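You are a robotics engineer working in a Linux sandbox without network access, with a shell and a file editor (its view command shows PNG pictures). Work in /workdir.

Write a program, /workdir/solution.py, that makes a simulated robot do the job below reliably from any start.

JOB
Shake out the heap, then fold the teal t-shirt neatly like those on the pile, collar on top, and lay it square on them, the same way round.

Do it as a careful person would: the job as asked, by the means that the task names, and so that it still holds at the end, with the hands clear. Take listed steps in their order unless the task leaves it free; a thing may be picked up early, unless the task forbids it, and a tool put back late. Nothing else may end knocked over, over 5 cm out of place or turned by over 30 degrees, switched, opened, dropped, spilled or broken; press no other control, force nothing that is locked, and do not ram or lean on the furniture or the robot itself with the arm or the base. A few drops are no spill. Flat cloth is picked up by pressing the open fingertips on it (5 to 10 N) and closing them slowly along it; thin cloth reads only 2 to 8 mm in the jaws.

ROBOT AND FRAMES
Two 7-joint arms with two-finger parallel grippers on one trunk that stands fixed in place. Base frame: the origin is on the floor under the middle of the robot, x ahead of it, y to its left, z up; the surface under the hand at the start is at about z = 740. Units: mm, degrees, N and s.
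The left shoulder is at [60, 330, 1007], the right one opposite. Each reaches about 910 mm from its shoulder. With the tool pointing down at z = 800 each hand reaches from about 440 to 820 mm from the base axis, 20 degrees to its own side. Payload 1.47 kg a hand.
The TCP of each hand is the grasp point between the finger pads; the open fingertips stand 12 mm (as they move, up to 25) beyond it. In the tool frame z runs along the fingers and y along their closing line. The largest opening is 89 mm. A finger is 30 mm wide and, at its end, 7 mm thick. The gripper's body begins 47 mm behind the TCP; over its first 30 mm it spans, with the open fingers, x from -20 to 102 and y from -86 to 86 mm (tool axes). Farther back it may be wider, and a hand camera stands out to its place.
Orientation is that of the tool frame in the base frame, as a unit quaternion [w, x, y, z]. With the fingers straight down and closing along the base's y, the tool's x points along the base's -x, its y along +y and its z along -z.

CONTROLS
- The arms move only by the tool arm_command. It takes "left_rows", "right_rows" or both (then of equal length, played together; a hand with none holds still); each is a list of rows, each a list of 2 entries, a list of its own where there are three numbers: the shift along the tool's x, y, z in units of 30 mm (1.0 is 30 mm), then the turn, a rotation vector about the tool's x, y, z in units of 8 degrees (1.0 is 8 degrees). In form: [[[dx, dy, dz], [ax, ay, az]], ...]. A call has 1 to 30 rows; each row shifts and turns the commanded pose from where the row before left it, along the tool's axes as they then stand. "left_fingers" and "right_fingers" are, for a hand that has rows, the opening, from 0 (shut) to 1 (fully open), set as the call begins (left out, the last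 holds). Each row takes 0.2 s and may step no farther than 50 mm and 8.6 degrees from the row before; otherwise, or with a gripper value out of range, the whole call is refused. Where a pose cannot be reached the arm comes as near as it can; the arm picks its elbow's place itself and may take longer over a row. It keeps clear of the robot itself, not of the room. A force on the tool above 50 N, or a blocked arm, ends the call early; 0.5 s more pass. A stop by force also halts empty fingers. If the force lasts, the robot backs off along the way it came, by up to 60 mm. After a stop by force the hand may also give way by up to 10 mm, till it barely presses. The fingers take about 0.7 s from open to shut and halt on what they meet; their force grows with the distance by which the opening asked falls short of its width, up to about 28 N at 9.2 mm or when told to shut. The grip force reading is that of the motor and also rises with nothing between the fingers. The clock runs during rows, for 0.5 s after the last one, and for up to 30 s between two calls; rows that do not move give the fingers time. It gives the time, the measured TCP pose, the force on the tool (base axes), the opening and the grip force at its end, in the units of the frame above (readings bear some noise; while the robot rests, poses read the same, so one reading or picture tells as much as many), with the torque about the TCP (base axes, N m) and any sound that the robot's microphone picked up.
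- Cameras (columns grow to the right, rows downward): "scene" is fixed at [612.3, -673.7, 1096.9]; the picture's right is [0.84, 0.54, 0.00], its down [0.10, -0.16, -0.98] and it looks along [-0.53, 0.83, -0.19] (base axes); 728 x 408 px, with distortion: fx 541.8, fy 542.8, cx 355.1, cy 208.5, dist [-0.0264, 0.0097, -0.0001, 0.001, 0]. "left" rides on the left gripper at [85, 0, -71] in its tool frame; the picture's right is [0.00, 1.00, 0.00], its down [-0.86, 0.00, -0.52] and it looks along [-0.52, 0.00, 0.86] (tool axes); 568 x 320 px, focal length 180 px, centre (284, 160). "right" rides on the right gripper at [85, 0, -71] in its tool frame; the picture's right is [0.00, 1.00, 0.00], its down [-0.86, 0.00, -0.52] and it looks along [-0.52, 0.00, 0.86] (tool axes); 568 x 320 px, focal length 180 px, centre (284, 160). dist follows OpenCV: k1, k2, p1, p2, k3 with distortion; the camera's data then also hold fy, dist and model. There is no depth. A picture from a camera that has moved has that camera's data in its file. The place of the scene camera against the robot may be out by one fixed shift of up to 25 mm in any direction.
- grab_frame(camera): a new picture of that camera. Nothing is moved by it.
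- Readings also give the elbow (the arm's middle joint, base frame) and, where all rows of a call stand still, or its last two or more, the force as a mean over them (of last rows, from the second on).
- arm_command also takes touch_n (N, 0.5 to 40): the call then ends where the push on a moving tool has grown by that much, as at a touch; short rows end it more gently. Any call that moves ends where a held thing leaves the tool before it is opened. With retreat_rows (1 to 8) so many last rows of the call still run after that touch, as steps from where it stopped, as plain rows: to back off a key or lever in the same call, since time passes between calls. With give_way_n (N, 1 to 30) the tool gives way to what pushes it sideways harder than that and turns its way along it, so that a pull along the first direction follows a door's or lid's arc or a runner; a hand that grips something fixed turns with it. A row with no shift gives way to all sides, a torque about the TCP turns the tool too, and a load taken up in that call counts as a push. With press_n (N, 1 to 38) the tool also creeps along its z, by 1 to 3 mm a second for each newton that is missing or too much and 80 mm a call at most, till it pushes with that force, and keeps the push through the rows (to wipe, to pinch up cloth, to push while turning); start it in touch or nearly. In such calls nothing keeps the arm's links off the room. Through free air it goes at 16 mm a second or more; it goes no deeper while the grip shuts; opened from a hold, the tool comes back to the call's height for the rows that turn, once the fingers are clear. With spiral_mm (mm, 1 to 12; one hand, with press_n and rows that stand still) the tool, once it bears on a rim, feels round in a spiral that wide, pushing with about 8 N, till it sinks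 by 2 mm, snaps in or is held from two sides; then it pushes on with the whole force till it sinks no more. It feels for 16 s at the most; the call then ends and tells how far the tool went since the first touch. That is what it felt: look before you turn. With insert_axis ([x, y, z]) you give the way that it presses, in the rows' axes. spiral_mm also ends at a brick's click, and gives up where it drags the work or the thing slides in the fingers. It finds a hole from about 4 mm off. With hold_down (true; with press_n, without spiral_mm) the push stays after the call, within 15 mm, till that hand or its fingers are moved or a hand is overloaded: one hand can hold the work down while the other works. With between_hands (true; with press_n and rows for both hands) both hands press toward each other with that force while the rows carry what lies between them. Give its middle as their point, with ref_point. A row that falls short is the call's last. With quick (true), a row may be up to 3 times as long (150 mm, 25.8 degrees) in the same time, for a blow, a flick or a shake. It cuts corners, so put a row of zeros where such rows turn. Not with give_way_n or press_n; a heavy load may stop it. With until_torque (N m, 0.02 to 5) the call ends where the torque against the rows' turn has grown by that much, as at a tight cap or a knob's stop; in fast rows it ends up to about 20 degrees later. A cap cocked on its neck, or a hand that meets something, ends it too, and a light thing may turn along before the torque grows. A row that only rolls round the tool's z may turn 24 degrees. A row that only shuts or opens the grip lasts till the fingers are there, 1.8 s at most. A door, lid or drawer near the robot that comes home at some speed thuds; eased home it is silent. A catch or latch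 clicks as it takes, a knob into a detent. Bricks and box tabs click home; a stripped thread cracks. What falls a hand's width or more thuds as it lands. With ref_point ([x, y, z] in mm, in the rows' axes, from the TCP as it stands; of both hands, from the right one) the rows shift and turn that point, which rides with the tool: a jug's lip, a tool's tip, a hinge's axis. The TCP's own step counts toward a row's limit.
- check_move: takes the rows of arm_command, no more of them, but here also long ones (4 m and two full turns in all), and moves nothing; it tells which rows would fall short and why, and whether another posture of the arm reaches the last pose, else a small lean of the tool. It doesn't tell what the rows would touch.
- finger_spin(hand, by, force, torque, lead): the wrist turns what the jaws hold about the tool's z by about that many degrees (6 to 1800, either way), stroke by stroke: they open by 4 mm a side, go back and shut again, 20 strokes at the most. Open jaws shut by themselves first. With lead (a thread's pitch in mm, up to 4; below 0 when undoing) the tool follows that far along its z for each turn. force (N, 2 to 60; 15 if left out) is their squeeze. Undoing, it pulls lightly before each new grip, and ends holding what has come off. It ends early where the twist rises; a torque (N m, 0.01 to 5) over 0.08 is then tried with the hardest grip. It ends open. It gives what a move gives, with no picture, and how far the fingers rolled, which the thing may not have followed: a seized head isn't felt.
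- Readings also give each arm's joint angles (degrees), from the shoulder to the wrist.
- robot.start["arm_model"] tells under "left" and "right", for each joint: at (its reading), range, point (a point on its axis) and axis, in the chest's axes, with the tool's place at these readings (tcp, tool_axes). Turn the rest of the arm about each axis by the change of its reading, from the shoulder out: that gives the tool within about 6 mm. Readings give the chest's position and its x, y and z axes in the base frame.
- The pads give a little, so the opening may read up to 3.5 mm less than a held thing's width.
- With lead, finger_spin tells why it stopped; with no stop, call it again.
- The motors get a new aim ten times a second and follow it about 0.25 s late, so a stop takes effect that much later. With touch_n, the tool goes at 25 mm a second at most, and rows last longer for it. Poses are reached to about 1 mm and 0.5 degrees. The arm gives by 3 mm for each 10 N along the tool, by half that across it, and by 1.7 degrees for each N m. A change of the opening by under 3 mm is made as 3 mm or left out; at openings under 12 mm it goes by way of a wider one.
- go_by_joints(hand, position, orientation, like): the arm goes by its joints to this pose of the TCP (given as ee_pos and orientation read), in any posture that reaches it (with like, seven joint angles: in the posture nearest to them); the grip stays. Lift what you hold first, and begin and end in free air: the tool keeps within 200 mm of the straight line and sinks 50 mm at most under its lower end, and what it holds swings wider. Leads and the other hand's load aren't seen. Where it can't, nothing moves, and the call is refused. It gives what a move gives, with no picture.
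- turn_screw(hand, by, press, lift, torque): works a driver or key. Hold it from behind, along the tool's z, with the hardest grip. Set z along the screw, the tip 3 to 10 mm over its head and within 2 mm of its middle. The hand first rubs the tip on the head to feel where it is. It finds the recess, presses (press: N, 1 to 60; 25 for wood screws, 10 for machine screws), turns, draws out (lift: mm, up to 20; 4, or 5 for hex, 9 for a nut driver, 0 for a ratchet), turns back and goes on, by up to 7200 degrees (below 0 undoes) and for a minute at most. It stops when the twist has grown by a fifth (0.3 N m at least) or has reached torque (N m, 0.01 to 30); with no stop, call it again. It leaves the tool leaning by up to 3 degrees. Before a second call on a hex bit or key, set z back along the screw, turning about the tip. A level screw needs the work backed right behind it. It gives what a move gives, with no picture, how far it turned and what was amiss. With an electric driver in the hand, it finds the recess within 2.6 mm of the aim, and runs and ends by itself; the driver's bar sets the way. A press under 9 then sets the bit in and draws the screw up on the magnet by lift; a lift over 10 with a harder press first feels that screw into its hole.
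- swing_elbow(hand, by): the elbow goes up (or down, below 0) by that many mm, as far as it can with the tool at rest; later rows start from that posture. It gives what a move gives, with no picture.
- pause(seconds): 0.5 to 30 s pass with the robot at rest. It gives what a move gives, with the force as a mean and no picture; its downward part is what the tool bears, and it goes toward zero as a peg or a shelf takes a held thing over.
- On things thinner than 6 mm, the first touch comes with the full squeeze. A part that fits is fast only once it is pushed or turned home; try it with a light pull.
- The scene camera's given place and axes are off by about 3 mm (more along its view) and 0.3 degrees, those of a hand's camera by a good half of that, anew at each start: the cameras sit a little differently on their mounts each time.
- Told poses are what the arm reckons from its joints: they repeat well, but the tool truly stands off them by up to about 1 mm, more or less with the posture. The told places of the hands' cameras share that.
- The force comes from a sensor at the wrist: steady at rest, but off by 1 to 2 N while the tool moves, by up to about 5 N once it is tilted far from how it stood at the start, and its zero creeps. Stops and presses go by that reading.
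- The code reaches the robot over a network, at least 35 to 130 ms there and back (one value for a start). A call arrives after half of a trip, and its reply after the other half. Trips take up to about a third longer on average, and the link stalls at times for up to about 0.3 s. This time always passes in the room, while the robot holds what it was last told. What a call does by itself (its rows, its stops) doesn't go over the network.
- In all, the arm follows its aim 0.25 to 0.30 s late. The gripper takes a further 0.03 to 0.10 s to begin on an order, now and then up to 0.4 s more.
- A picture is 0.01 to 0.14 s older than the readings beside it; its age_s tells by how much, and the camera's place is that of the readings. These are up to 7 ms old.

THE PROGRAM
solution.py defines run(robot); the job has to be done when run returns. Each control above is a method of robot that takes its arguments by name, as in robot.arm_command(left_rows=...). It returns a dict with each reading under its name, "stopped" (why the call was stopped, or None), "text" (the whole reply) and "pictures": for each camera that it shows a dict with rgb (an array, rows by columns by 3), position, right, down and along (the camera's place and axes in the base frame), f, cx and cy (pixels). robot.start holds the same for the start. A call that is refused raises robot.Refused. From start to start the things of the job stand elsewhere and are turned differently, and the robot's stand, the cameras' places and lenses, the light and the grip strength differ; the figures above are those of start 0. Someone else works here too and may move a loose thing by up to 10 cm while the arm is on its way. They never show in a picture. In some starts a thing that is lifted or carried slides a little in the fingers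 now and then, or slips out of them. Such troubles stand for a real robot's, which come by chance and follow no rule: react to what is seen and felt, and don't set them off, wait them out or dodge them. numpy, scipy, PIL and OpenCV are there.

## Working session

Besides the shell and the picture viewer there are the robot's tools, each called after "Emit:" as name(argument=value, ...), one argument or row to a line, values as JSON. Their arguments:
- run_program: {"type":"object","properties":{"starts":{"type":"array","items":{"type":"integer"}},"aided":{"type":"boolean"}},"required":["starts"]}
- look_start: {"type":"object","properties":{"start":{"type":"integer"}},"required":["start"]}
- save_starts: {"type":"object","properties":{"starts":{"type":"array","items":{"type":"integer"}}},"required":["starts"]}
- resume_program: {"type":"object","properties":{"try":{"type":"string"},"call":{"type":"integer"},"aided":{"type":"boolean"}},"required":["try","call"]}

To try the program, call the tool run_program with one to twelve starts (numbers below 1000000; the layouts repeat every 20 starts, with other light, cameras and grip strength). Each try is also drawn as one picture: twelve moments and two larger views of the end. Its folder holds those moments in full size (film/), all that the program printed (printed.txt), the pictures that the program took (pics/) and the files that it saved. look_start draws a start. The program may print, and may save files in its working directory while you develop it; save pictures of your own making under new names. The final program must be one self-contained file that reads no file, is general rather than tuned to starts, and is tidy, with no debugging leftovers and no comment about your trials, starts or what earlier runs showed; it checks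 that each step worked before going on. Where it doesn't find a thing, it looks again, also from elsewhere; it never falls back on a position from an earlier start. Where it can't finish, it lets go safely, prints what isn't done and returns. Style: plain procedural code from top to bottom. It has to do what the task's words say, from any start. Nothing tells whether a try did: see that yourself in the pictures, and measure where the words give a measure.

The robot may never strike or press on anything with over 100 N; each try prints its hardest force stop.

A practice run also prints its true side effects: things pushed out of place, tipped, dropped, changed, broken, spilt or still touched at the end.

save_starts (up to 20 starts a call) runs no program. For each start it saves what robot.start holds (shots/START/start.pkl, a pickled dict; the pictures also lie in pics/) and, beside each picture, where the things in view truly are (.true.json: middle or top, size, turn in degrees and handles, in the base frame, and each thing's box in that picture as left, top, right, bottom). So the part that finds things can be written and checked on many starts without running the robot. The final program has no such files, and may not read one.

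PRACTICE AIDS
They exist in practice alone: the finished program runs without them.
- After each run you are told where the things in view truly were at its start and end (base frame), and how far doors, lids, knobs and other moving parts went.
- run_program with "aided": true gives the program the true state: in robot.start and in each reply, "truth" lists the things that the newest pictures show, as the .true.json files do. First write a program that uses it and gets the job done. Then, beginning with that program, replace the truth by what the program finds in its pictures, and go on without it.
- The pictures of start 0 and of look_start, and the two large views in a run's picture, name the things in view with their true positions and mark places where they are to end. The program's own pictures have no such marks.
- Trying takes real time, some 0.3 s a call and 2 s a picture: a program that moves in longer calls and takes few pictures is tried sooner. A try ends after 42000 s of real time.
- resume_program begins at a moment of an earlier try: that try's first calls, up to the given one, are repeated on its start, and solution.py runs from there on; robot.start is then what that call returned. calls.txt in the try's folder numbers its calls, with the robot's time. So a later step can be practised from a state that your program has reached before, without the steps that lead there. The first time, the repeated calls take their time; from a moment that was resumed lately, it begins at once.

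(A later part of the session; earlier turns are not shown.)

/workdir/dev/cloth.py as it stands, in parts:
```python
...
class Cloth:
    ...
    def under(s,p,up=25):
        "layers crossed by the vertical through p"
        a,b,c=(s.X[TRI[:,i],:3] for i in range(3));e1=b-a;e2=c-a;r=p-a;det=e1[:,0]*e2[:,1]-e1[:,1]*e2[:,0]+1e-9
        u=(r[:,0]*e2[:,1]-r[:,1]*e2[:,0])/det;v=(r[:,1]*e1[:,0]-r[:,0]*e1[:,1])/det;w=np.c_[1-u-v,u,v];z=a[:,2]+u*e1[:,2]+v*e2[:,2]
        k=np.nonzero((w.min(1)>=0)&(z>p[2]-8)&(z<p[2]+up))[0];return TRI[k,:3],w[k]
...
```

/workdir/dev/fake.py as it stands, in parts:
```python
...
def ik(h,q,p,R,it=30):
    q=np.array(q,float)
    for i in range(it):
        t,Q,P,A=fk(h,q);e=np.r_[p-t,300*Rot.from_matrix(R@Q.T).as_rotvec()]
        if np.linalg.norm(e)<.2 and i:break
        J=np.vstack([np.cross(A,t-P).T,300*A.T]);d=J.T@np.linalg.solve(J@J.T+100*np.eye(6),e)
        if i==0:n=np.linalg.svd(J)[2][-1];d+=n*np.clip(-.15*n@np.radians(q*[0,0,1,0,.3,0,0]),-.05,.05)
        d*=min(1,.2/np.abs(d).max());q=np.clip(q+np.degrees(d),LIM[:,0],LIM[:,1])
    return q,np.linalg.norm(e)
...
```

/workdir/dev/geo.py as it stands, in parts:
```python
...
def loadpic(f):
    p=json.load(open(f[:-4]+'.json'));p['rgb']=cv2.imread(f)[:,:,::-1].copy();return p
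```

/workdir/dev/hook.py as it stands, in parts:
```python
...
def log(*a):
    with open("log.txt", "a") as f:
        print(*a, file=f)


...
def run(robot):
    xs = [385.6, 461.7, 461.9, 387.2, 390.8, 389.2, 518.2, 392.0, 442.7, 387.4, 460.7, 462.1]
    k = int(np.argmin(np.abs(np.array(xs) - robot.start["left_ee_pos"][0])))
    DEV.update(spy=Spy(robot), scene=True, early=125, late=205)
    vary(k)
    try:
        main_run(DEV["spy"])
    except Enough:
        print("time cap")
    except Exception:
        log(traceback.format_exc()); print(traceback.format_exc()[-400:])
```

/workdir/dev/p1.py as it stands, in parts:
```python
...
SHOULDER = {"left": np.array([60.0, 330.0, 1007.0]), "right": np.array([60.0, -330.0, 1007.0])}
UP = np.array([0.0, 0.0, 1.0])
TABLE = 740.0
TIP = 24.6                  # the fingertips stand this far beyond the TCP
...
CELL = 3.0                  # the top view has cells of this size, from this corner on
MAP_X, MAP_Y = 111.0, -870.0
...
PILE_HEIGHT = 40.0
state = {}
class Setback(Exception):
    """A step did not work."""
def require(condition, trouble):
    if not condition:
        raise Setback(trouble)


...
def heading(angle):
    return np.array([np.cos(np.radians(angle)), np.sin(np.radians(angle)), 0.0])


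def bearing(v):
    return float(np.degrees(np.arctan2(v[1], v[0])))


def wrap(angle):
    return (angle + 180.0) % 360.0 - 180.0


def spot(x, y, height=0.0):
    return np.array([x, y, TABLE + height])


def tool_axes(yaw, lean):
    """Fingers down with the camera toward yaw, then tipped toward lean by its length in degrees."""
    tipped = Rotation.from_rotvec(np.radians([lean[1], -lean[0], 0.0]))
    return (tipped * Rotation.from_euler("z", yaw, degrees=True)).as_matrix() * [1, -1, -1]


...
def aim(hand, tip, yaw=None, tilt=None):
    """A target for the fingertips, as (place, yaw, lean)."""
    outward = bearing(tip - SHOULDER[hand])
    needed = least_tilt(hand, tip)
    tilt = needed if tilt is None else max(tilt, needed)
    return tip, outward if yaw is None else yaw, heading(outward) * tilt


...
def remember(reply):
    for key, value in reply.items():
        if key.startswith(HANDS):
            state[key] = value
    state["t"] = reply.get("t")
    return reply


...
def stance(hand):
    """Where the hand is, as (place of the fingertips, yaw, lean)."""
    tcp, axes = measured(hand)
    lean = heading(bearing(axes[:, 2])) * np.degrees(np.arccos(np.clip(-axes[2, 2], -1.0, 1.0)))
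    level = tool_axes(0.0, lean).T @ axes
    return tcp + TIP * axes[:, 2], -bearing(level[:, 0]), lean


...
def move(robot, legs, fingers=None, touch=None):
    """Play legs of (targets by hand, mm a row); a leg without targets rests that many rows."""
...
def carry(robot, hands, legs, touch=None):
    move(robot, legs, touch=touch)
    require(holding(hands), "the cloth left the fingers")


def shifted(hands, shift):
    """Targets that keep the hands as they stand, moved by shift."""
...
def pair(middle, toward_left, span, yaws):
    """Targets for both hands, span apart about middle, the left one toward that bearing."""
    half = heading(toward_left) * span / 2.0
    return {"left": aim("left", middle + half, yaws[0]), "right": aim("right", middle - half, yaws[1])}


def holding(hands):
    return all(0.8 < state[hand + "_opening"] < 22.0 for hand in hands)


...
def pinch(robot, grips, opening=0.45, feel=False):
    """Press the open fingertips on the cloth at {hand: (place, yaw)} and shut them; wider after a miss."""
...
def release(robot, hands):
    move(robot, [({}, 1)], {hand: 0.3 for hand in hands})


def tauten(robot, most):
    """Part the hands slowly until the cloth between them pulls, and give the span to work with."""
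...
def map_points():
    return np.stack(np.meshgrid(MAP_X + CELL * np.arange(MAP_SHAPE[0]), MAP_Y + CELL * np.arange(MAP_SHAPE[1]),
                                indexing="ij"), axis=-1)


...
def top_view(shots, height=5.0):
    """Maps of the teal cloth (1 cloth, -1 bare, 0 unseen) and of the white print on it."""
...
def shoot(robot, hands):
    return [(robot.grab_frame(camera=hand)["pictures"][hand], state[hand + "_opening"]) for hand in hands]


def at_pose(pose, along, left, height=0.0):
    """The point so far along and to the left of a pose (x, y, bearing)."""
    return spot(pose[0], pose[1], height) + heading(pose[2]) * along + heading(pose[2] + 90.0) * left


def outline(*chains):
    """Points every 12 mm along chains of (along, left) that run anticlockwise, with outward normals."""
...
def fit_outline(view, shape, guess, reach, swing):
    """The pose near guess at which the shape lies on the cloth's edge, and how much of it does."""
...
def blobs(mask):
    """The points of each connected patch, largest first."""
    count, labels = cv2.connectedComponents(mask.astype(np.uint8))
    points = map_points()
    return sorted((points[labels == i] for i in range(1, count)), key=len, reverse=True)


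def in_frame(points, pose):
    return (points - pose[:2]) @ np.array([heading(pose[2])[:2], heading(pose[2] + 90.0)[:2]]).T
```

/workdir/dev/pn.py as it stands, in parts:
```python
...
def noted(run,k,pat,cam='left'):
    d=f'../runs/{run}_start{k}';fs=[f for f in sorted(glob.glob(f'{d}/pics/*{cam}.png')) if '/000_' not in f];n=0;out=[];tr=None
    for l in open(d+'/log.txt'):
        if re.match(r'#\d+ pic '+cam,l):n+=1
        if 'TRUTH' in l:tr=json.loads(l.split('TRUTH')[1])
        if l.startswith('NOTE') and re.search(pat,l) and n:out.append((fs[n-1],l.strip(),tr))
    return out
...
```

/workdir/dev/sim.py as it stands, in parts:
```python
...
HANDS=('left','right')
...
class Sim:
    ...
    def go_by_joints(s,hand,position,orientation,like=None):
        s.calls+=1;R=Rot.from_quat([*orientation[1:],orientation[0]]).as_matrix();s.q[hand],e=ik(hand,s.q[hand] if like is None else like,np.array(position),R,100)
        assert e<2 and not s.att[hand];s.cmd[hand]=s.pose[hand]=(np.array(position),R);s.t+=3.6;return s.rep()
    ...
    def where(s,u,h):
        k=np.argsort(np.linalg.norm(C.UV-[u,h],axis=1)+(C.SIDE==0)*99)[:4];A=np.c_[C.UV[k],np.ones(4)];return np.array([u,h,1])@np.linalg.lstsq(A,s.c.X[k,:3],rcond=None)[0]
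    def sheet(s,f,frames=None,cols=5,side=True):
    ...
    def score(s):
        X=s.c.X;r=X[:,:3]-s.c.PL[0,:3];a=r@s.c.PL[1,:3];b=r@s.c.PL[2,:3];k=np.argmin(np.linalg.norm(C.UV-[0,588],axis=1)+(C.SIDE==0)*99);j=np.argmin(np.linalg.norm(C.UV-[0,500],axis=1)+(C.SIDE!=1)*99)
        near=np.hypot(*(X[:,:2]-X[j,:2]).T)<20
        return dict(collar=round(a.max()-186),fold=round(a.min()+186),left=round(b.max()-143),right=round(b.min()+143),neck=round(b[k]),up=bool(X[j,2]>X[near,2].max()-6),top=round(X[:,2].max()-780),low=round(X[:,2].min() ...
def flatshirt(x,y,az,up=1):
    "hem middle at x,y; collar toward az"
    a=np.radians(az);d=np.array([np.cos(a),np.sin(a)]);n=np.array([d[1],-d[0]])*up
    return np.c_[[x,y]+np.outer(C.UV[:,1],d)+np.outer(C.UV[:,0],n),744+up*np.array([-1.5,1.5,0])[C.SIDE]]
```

View /workdir/v/a.png

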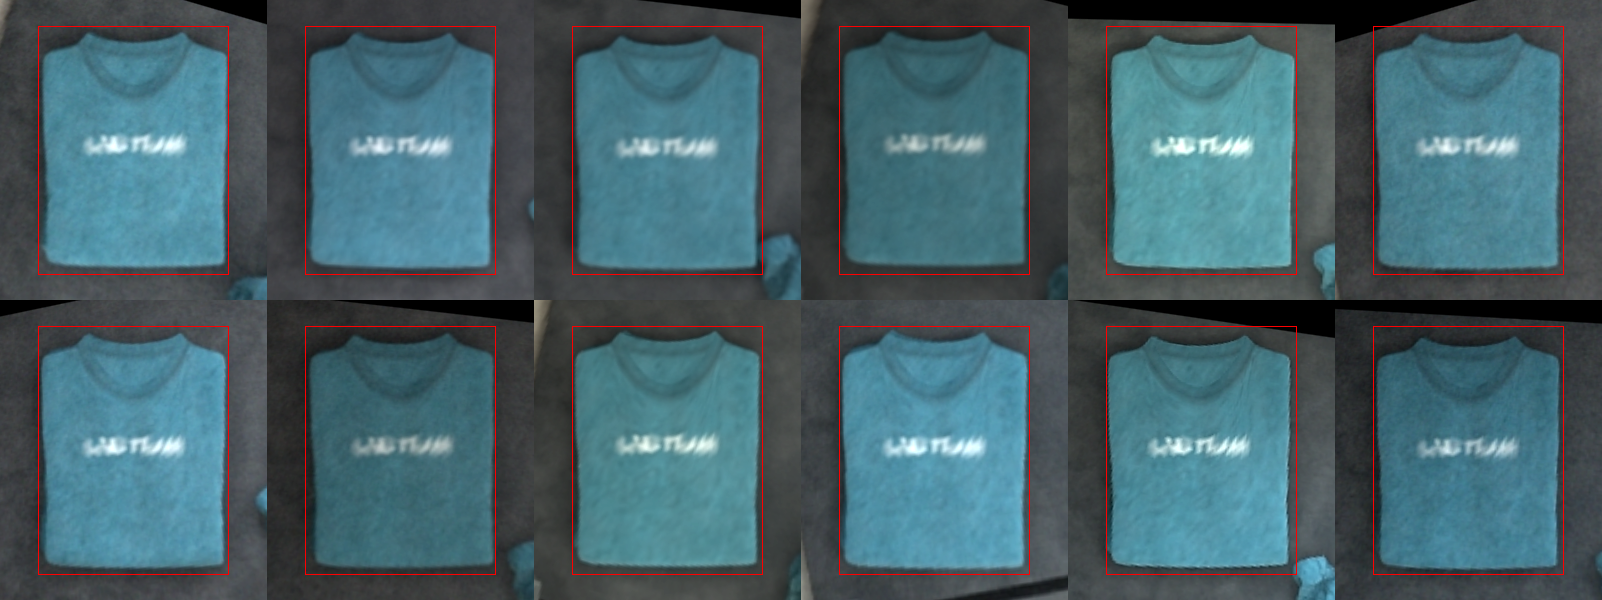

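```bash
cd /workdir/dev; cp p2.py p2_007.py; cat > p2.py <<'E'


def end_of(patch, direction, inset=28.0):
    """A place just inside the end of the patch that lies farthest in that direction."""
    depth = patch @ direction[:2]
    end = patch[depth > depth.max() - 6.0].mean(axis=0)
    inward = patch[np.linalg.norm(patch - end, axis=1) < 2.2 * inset].mean(axis=0) - end
    return spot(*(end + inward / max(np.linalg.norm(inward), 1e-6) * inset))


def extent(view, place, direction):
    """How far from place the cloth goes on in that direction."""
    steps = np.arange(0.0, 600.0, CELL)
    cells = ((place[:2] + np.outer(steps, direction[:2]) - [MAP_X, MAP_Y]) / CELL).astype(np.float32)
    values = cv2.remap(view, cells[None, :, 1], cells[None, :, 0], cv2.INTER_NEAREST)[0]
    return float(steps[np.argmax(values <= 0)])


# ----------------------------------------------------------------- looking

PILE_LENGTH, PILE_WIDTH = 372.0, 286.0
PILE_SHAPE = outline([(170, 77), (143, 137), (-175, 137), (-175, -137), (143, -137), (170, -77), (152, 0), (170, 77)])
# The shirt's own frame starts between the tips of its collar and heads away from its hem.
COLLAR_SHAPE = outline([(-60, -200), (-20, -105), (3, -77), (-11, -50), (-16, 0), (-11, 50), (3, 77), (-20, 105), (-60, 200)])
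SIDES_SHAPE = outline([(-310, 228), (-470, 228)], [(-470, -228), (-310, -228)])
PRINT_ALONG = -171.0


def find_pile(shots):
    """Keep the pose of the pile's top shirt, heading toward its collar, whenever it is seen well."""
    view, _ = top_view(shots, PILE_HEIGHT)
    if "pile" in state:
        fits = [fit_outline(view, PILE_SHAPE, state["pile"], 120.0, 24.0)]
    else:
        wide = cv2.distanceTransform((view > 0).astype(np.uint8), cv2.DIST_L2, 5) * CELL > 105.0
        fits = [fit_outline(view, PILE_SHAPE, (*patch.mean(axis=0), turn), 90.0, 87.0)
                for patch in blobs(wide)[:3] for turn in (0.0, 180.0)]
    pose, match = max(fits, key=lambda fit: fit[1], default=(None, 0.0))
    note("pile", pose, match)
    if match > 0.45:
        state["pile"] = np.array([pose[0], pose[1], wrap(pose[2])])


def shirt_view(shots):
    """Maps of the loose shirt and its print, with the pile blanked out."""
    view, white = top_view(shots)
    local = np.abs(in_frame(map_points(), state["pile"]))
    on_pile = (local[..., 0] < PILE_LENGTH / 2 + 35) & (local[..., 1] < PILE_WIDTH / 2 + 25)
    view = np.where(on_pile, np.minimum(view, 0), view)
    return view, white & (view > 0)


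def shirt_patch(view):
    patches = blobs(view > 0)
    require(patches and len(patches[0]) > 300, "the shirt is not in sight")
    return patches[0]


def print_points(white, collar, slack):
    """The points of the print, in the shirt's frame, within slack of where it belongs."""
    points = in_frame(map_points()[white], collar)
    return points[np.all(np.abs(points - [PRINT_ALONG, 0.0]) < np.array([12.0, 76.0]) + slack, axis=1)]


def lookout(hand):
    return aim(hand, spot(440, 190, 470), 0.0, 15.0) if hand == "left" else aim(hand, spot(460, -330, 485), 0.0, 17.0)


def overhead(place, height, yaw):
    """A target from which the hand's camera looks down on that place."""
    return spot(*place[:2], height) - heading(yaw) * 57.0, yaw, heading(yaw) * 15.0


def go_to_lookout(robot, hand):
    """Go there by the joints, into the upright posture that keeps the elbow off the wall."""
    tip, yaw, lean = lookout(hand)
    axes = tool_axes(yaw, lean)
    x, y, z, w = Rotation.from_matrix(axes).as_quat().tolist()
    turn = abs(bearing(tip - SHOULDER[hand]))
    try:
        remember(robot.go_by_joints(hand=hand, position=(tip - TIP * axes[:, 2]).tolist(), orientation=[w, x, y, z],
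                                    like=[turn, -21, 0, 98, 0, 88, turn]))
    except robot.Refused:
        note("refused", hand)
        move(robot, [({hand: lookout(hand)}, 60)])


def survey(robot):
    """Draw both hands off the cloth and map the table with their cameras."""
    low = [hand for hand in HANDS if stance(hand)[0][2] < TABLE + 180.0]
    if low:
        move(robot, [(shifted(low, UP * 130.0), 60)])
    if min(state[hand + "_opening"] for hand in HANDS) < 80.0:
        move(robot, [({}, 1)], {hand: 1.0 for hand in HANDS})
    for hand in HANDS:
        go_to_lookout(robot, hand)
    shots = shoot(robot, HANDS)
    find_pile(shots[:1])
    require("pile" in state, "the pile is not in sight")
    return shirt_view(shots)


# ------------------------------------------------------------- shaking out

def take_loose_end(robot):
    """Pinch the part of the heap that sticks out most, with the right hand."""
    middle = shirt_patch(survey(robot)[0]).mean(axis=0)
    move(robot, [({"right": overhead(np.clip(middle, [400.0, -600.0], [650.0, -80.0]), 380.0, 0.0)}, 100)])
    patch = shirt_patch(shirt_view(shoot(robot, ["right"]))[0])
    middle = spot(*patch.mean(axis=0))
    ends = [end_of(patch, heading(angle), 20.0) for angle in range(0, 360, 15)]
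    ends = [end for end in ends if 215.0 < np.linalg.norm((end - SHOULDER["right"])[:2]) < 790.0 and end[0] > 195.0
            and all(np.linalg.norm(end - tried) > 50.0 for tried in state["missed"])]
    place = max(ends, key=lambda end: np.linalg.norm(end - middle), default=middle)
    note("end", place, middle)
    outward = bearing(place - SHOULDER["right"])
    state["missed"].append(place)
    pinch(robot, {"right": (place, outward + np.clip(wrap(bearing(place - middle) - outward), -80.0, 80.0))}, feel=True)
    state["missed"].clear()


def hang_and_trail(robot):
    """Shake the shirt from the right hand and trail it onto the table; gives the corner that hung lowest."""
    top = aim("right", spot(430, -70, 900))
    dip = (top[0] - UP * 125.0,) + top[1:]
    legs = [(shifted(["right"], UP * 120.0), 60), ({"right": aim("right", spot(450, -230, 520))}, 100), ({"right": top}, 100)]
    legs += 2 * [({"right": dip}, 140), ({}, 1), ({"right": top}, 140), ({}, 1)]
    carry(robot, ["right"], legs + [({}, 3)])
    note("hang")
    watch = (spot(400, -70, 330), -80.0, heading(-80.0) * 38.0)
    move(robot, [({"right": aim("right", spot(430, -90, 820))}, 60), ({"right": aim("right", spot(430, -380, 610))}, 65),
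                 ({"right": aim("right", spot(430, -660, 290)), "left": watch}, 70)])
    require(holding(["right"]), "the cloth left the fingers")
    return end_of(shirt_patch(shirt_view(shoot(robot, ["left"]))[0]), heading(90.0))


def lay_diagonal(robot, corner):
    """Take the corner with the left hand, stretch the shirt and trail it onto the table toward the robot."""
    yaws = (-60.0, -45.0)
    pinch(robot, {"left": (corner, yaws[0])})
    carry(robot, HANDS, [(shifted(HANDS, UP * 110.0), 60), (pair(spot(560, -200, 560), 90.0, 640.0, yaws), 90)])
    span = min(tauten(robot, 830.0), 780.0)
    note("span", span)
    y = 180.0 - span / 2.0
    start, touch, low, lower, last = (pair(spot(x, y, height), 90.0, span, yaws)
                                      for x, height in ((775, 515), (775, 485), (385, 110), (220, 40), (215, 22)))
    lower["left"] = last["left"] = (spot(325, 160, 105), yaws[0], heading(150.0) * 15.0)
    carry(robot, HANDS, [(start, 70), ({}, 3), (touch, 45), (low, 55), (lower, 45), (last, 20)])
    release(robot, HANDS)


def shake_out(robot):
    """Hang the shirt by a sleeve and lay it out, till it lies print up with its shoulders free; gives its pose."""
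    if not holding(["right"]):
        take_loose_end(robot)
    for _ in range(5):
        corner = hang_and_trail(robot)
        note("corner", corner)
        if np.linalg.norm((corner - SHOULDER["left"])[:2]) < 810.0:
            lay_diagonal(robot, corner)
            view, white = survey(robot)
            collar, match = fit_outline(view, COLLAR_SHAPE, (490.0, -420.0, -42.0), 110.0, 18.0)
            note("diagonal", collar, match, len(print_points(white, collar, 25.0)))
            if match > 0.55 and len(print_points(white, collar, 25.0)) > 100:
                return view, collar
            corner = end_of(shirt_patch(view), heading(0.0), 24.0)
        else:
            release(robot, ["right"])
            survey(robot)
        pinch(robot, {"right": (corner, bearing(corner - SHOULDER["right"]))})
    raise Setback("the shirt does not come open")


# ----------------------------------------------------------------- folding

FOLDED_LENGTH = 362.0
WORK_Y = -335.0
GRIP_U = 185.0
LOWER = 80.0
LAYERS = 0.45
Z_PATH = [(85.0, 493.0), (-150.0, 265.0), (-65.0, 205.0), (50.0, 100.0), (118.0, 30.0)]


def lay_flat(robot, view, collar):
    """Hang the shirt by both shoulders and lay it print up, collar away from the robot; gives its pose."""
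    forward = heading(collar[2])
    places = [at_pose(collar, -130.0, left) for left in (GRIP_U, -GRIP_U)]
    places = [place + forward * np.clip(extent(view, place, forward) - 27.0, 30.0, 75.0) for place in places]
    pinch(robot, {hand: (place, collar[2]) for hand, place in zip(HANDS, places)})
    turn, middle = collar[2], (places[0] + places[1]) / 2.0
    span = np.linalg.norm(places[0] - places[1]) - 30.0
    yaws = np.array([stance(hand)[1] for hand in HANDS])
    drop = -in_frame(middle[:2], collar)[0]
    depth, near_x = 665.0 - drop - 10.0, 215.0 + (LOWER > 200) * 85.0
    way = ((middle + [0, 20, 110], 0.0), (spot(480, WORK_Y - 20, 400), 0.6), (spot(440, WORK_Y, depth + 110), 1.0))
    legs = [(pair(place, 90.0 + turn * (1 - done), span, yaws - turn * done), 70) for place, done in way]
    yaws = yaws - turn
    legs += [(pair(spot(near_x + LOWER, WORK_Y, depth + 30), 90.0, span, yaws), 45), ({}, 4)]
    carry(robot, HANDS, legs)
    note("hang")
    upper = depth - LOWER
    path = [(near_x + LOWER, depth), (near_x, upper), (near_x + 90, upper - 55), (near_x + upper - 50, 90), (near_x + upper + 5, 25)]
    carry(robot, HANDS, [(pair(spot(x, WORK_Y, height), 90.0, span, yaws), 48) for x, height in path])
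    release(robot, HANDS)
    view, white = survey(robot)
    guess = np.array([near_x + upper + drop, WORK_Y, 0.0])
    if LOWER > 200:
        return view, white, guess
    pose, match = fit_outline(view, SIDES_SHAPE, guess, 40.0, 9.0)
    points = print_points(white, pose, 70.0)
    note("flat", guess, pose, match, len(points))
    require(match > 0.3 and len(points) > 80, "the shirt does not lie flat")
    return view, white, np.array([*at_pose(pose, np.median(points[:, 0]) - PRINT_ALONG, 0.0)[:2], pose[2]])


def fold_across(robot, view, collar):
    """Lift the shirt by its middle and trail it onto the table, the lower half under the upper."""
    middle, left = at_pose(collar, -FOLDED_LENGTH, 0.0), heading(collar[2] + 90.0)
    places = [middle + way * np.clip(extent(view, middle, way) - 28.0, 165.0, 205.0) for way in (left, -left)]
    pinch(robot, {hand: (place, collar[2] - 90.0) for hand, place in zip(HANDS, places)})
    span, middle = np.linalg.norm(places[0] - places[1]) - 4.0, (places[0] + places[1]) / 2.0
    note("across", collar, span)
    yaws, fold_x = (-90.0, -90.0), 305.0
    far_x = fold_x + FOLDED_LENGTH + 45.0
    lifted, start, touch, low, lower, last = (pair(spot(x, WORK_Y, height), 90.0, span, yaws) for x, height in (
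        (middle[0] + 60.0, 380.0), (far_x, 375.0), (far_x, 345.0), (fold_x + 110.0, 85.0), (fold_x + 8.0, 30.0), (fold_x, 16.0)))
    carry(robot, HANDS, [(pair(middle + UP * 100.0, collar[2] + 90.0, span, yaws), 50), (lifted, 70), (start, 50), ({}, 4)])
    note("hang")
    carry(robot, HANDS, [(touch, 45), (low, 48), (lower, 40), (last, 20)])
    release(robot, HANDS)
    return (*survey(robot), np.array([fold_x + FOLDED_LENGTH - 12.0, WORK_Y, 0.0]))


def measure_halved(view, white, guess):
    """The pose of the shirt that is folded across, and its length at its left fold line."""
    collar, match = fit_outline(view, COLLAR_SHAPE, guess, 60.0, 12.0)
    points = print_points(white, collar, 15.0)
    lengths = [250.0 + extent(view, at_pose(collar, -250.0, left), heading(collar[2] + 180.0)) for left in (140.0, 0.0, -140.0)]
    note("halved", collar, match, len(points), points.mean(axis=0) if len(points) else None, lengths)
    if match < 0.55 or len(points) < 100:
        points = print_points(white, guess, 70.0)
        require(len(points) > 80, "the first fold is crooked")
        collar = np.array([*at_pose(guess, np.median(points[:, 0]) - PRINT_ALONG, np.median(points[:, 1]))[:2], guess[2]])
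        lengths = [250.0 + extent(view, at_pose(collar, -250.0, left), heading(collar[2] + 180.0)) for left in (140.0, 0.0, -140.0)]
        note("by print", collar, lengths)
    return collar, lengths[0]


def side_pair(pose, along, left, height, span):
    """Targets on a line along the pose, the left hand toward the collar; both lean away from the wall."""
    far, near = (at_pose(pose, along + side * span / 2.0, left, height) for side in (1, -1))
    tip, yaw, lean = aim("left", far, pose[2])
    return {"left": (tip, yaw, lean + heading(90.0) * np.clip((far[1] - 365.0) * 0.5, 0.0, 25.0)),
            "right": aim("right", near, pose[2] + 180.0, np.clip(near[1] * 0.14, 0.0, 42.0))}


def fold_sides_onto_pile(robot, collar, length):
    """Hang the shirt by its left fold line and lay it on the pile, so that both sides go under."""
    ends = (-92.0, 34.0 - length)
    pinch(robot, {"left": (at_pose(collar, ends[0], 146.0), collar[2]),
                  "right": (at_pose(collar, ends[1], 146.0), collar[2] + 180.0)}, LAYERS)
    span, middle, pile = ends[0] - ends[1] - 3.0, np.mean(ends), state["pile"]
    along = middle + length / 2.0
    carry(robot, HANDS, [(side_pair(collar, middle, 76.0, 200.0, span), 70), (side_pair(collar, middle, 146.0, 560.0, span), 70)])
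    note("hang")
    carry(robot, HANDS, [(side_pair(pile, along, Z_PATH[0][0], PILE_HEIGHT + 520.0, span), 48), ({}, 5)])
    note("hang")
    carry(robot, HANDS, [(side_pair(pile, along, left, PILE_HEIGHT + height, span), 40) for left, height in Z_PATH[:2]])
    note("hang")
    carry(robot, HANDS, [(side_pair(pile, along, left, PILE_HEIGHT + height, span), 40) for left, height in Z_PATH[2:]])
    note("hang")
    release(robot, HANDS)
    move(robot, [(shifted(HANDS, UP * 80.0), 40), (side_pair(pile, along, -100.0, 250.0, span), 80)])
    move(robot, [({"right": aim("right", spot(380, -120, 300))}, 110)])
    move(robot, [({"right": lookout("right"), "left": overhead(pile, 330.0, pile[2])}, 110)], {hand: 1.0 for hand in HANDS})
    shoot(robot, HANDS)
    note("laid", pile)
    note("hang")


# -------------------------------------------------------------------- job

def clear_left_hand(robot):
    """After a setback: leave the shirt in the right hand, or else on the free part of the table."""
    if holding(["left"]) and not holding(["right"]):
        move(robot, [({"right": aim("right", spot(330, -620, 450))}, 80)])
        move(robot, [({"left": aim("left", spot(450, 50, 750))}, 70), ({"left": aim("left", spot(450, -80, 750))}, 70),
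                     ({"left": aim("left", spot(420, -280, 100))}, 70)])
    release(robot, ["left"])
    if holding(["right"]):
        move(robot, [({"right": aim("right", spot(450, -330, max(stance("right")[0][2] - TABLE, 300.0)))}, 80)])
        move(robot, [(shifted(["left"], UP * 90.0), 60)], {"left": 1.0})
        go_to_lookout(robot, "left")


def run(robot):
    remember(robot.start)
    state["missed"] = []
    for attempt in range(3):
        try:
            if attempt:
                clear_left_hand(robot)
            view, white, collar = lay_flat(robot, *shake_out(robot))
            if LOWER < 200:
                view, white, collar = fold_across(robot, view, collar)
            fold_sides_onto_pile(robot, *measure_halved(view, white, collar))
            return
        except Setback as trouble:
            print("Starting over:", trouble)
            note("setback", str(trouble))
E
cat > vary.py <<'E'


def vary(k):
    global LAYERS, GRIP_U, LOWER
    LAYERS = [0.45, 0.6][k % 2]
    GRIP_U, LOWER = {2: (150.0, 293.0), 5: (185.0, 293.0), 6: (150.0, 80.0), 7: (205.0, 80.0), 8: (150.0, 80.0), 10: (205.0, 80.0)}.get(k, (185.0, 80.0))
    log("vary", k, LAYERS, GRIP_U, LOWER)
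E
sed -i 's/early=125, late=205/early=105, late=165/' hook.py
cat > b.sh <<'E'
cd /workdir/dev; cat p1.py p2.py hook.py vary.py > ../solution.py
E
sh b.sh; python - <<'E'
from pn import *
exec(open('p1.py').read());exec(open('p2.py').read())
def note(*a):pass
np.set_printoptions(precision=1,suppress=True)
# collar fits on real diagonal lays (mirror the left-held ones by guess)
for k in (0,1,2,3,4,5,7,8,9,10,11):
  for f,l,tr in noted('007',k,'diagonal'):
    v,w=top_view([(loadpic(f),88.8)])
    for g in ((490,-600,-42),(490,-140,42)):
        c,m=fit_outline(v,COLLAR_SHAPE,g,110,18);print(k,c,round(m,2),len(print_points(w,c,25)),end=' | ')
    print()
E
sed -i 's/d+=n\*np.clip(-.15\*n@np.radians(q\*\[0,0,1,0,.3,0,0\]),-.05,.05)/d+=n*np.clip(-BIAS*n@np.radians(q*[0,0,1,0,.3,0,0]),-.05,.05)/; s/^def ik(/BIAS=0.\ndef ik(/' fake.py
cat > tS.py <<'E'
from sim import *
import os;k=int(sys.argv[1]);os.makedirs(f'/tmp/s{k}',exist_ok=True);os.chdir(f'/tmp/s{k}')
if os.path.exists('log.txt'):os.remove('log.txt')
import solution
r=Sim(k,flat=flatshirt(540,-700,90,int(sys.argv[2]) if len(sys.argv)>2 else 1));pic=r.picture;r.picture=lambda c:pic('left' if c=='scene' else c)
def first(robot):
    S=solution;v,_=S.survey(robot);S.pinch(robot,{'right':(S.end_of(S.shirt_patch(v),S.heading(160),20),0.)},feel=True)
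solution.take_loose_end=first
solution.run(r);print(r.score());r.sheet(f'/workdir/v/d{k}.png',cols=6)
E
(time timeout 550 python tS.py 0 1 > /tmp/o0 2>&1) 2>&1 | grep real & timeout 550 python tS.py 9 -1 > /tmp/o9 2>&1; wait; tail -40 /tmp/o0 /tmp/o9 2>/dev/null || (cat /tmp/o0; cat /tmp/o9); grep NOTE /tmp/s0/log.txt /tmp/s9/log.txt
```

```text
0 [ 396.  -478.   -41.2] 0.29 0 | 0 [ 440.  -262.    31.5] 0.52 0 | 
1 [ 416.  -502.   -39.8] 0.15 0 | 1 [ 456.  -212.    26.2] 0.39 0 | 
2 [ 368. -620.  -45.] 0.09 0 | 2 [378. -18.  60.] 0.31 0 | 
3 [ 432.  -648.   -59.2] 0.64 0 | 3 [ 488. -240.   51.] 0.46 0 | 
4 [ 472. -544.  -63.] 0.48 0 | 4 [428. -20.  63.] 0.75 0 | 
4 [ 512.  -516.   -28.5] 0.78 0 | 4 [ 478. -202.   36.] 0.49 0 | 
5 [ 390. -478.  -33.] 0.11 0 | 5 [ 396. -192.   42.] 0.41 0 | 
7 [ 412.  -486.   -42.8] 0.14 0 | 7 [428. -30.  63.] 0.39 0 | 
8 [ 524. -606.  -45.] 0.91 0 | 8 [ 410.  -152.    40.5] 0.48 0 | 
8 [ 404. -606.  -39.] 0.42 0 | 8 [ 538.  -140.    43.5] 0.95 243 | 
9 [ 368.  -478.   -59.2] 0.22 0 | 9 [ 504.  -252.    21.8] 0.49 0 | 
10 [ 372.  -490.   -21.8] 0.47 0 | 10 [ 384. -122.   45.] 0.53 0 | 
11 [ 410. -612.  -36.] 0.45 0 | 11 [ 514.  -128.    44.2] 0.96 0 | 
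real	0m36.829s
   pinch right layers [2, 2, 2, 2] uv [-339.  534.]
   pinch left layers [1, 1, 2, 4] uv [[180, 0], [180, 30], [210, 0], [210, 60]]
   pinch right layers [2, 6, 2, 2] uv [[240, 540], [240, 570], [240, 600], [270, 540], [270, 570], [300, 570]]
   pinch left layers [1, 2, 2, 2] uv [-201.   26.]
   !! call 37 left pinch layers [0, 0, 1, 2]
   pinch right layers [2, 1, 2, 1] uv [ 44. 611.]
   !! call 40 left pinch layers [0, 0, 2, 2]
Starting over: the fingers caught no cloth
time cap
{'collar': -275, 'fold': -199, 'left': -171, 'right': -464, 'neck': -520, 'up': False, 'top': 278, 'low': -38}
   pinch right layers [2, 2, 2, 2] uv [341. 535.]
   pinch left layers [2, 2, 2, 2] uv [-190.   32.]
   !! call 21 left pinch layers [2, 0, 1, 0]
   pinch left layers [2, 0, 1, 0] uv [-53. 609.]
   !! call 21 right pinch layers [0, 5, 0, 0]
   !! call 24 right pinch layers [3, 6, 0, 0]
Starting over: the fingers caught no cloth
   pinch right layers [2, 2, 5, 2] uv [[-90, 630], [-60, 630], [0, 0], [0, 30], [30, 30], [60, 0], [60, 30]]
time cap
{'collar': 162, 'fold': 180, 'left': -875, 'right': -941, 'neck': -904, 'up': True, 'top': 54, 'low': -38}
/tmp/s0/log.txt:NOTE 7.2 pile [497.7 240.6  18. ] 0.96
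/tmp/s0/log.txt:NOTE 24.1 corner [ 356.7 -224.9  740. ]
/tmp/s0/log.txt:NOTE 34.3 span 741.61
/tmp/s0/log.txt:NOTE 50.9 pile [497.7 240.6  18. ] 0.85
/tmp/s0/log.txt:NOTE 50.9 diagonal [ 498. -438.  -45.] 0.54 0
/tmp/s0/log.txt:NOTE 66.1 corner [ 459.4 -229.7  740. ]
/tmp/s0/log.txt:NOTE 76.3 span 737.51
/tmp/s0/log.txt:NOTE 92.9 pile [497.7 240.6  18. ] 0.96
/tmp/s0/log.txt:NOTE 92.9 diagonal [ 534. -362.  -39.] 0.59 150
/tmp/s0/log.txt:NOTE 101.9 setback the fingers caught no cloth
/tmp/s9/log.txt:NOTE 7.2 pile [420.3 265.4 -11.2] 0.92
/tmp/s9/log.txt:NOTE 24.2 corner [ 277.3 -211.8  740. ]
/tmp/s9/log.txt:NOTE 34.3 span 737.61
/tmp/s9/log.txt:NOTE 50.9 pile [420.3 265.4 -11.2] 0.86
/tmp/s9/log.txt:NOTE 50.9 diagonal [ 382. -518.  -63.] 0.64 154
/tmp/s9/log.txt:NOTE 60.0 setback the fingers caught no cloth
/tmp/s9/log.txt:NOTE 79.3 pile [420.3 265.4 -11.2] 0.92
/tmp/s9/log.txt:NOTE 96.3 corner [ 412.2 -522.   740. ]
```

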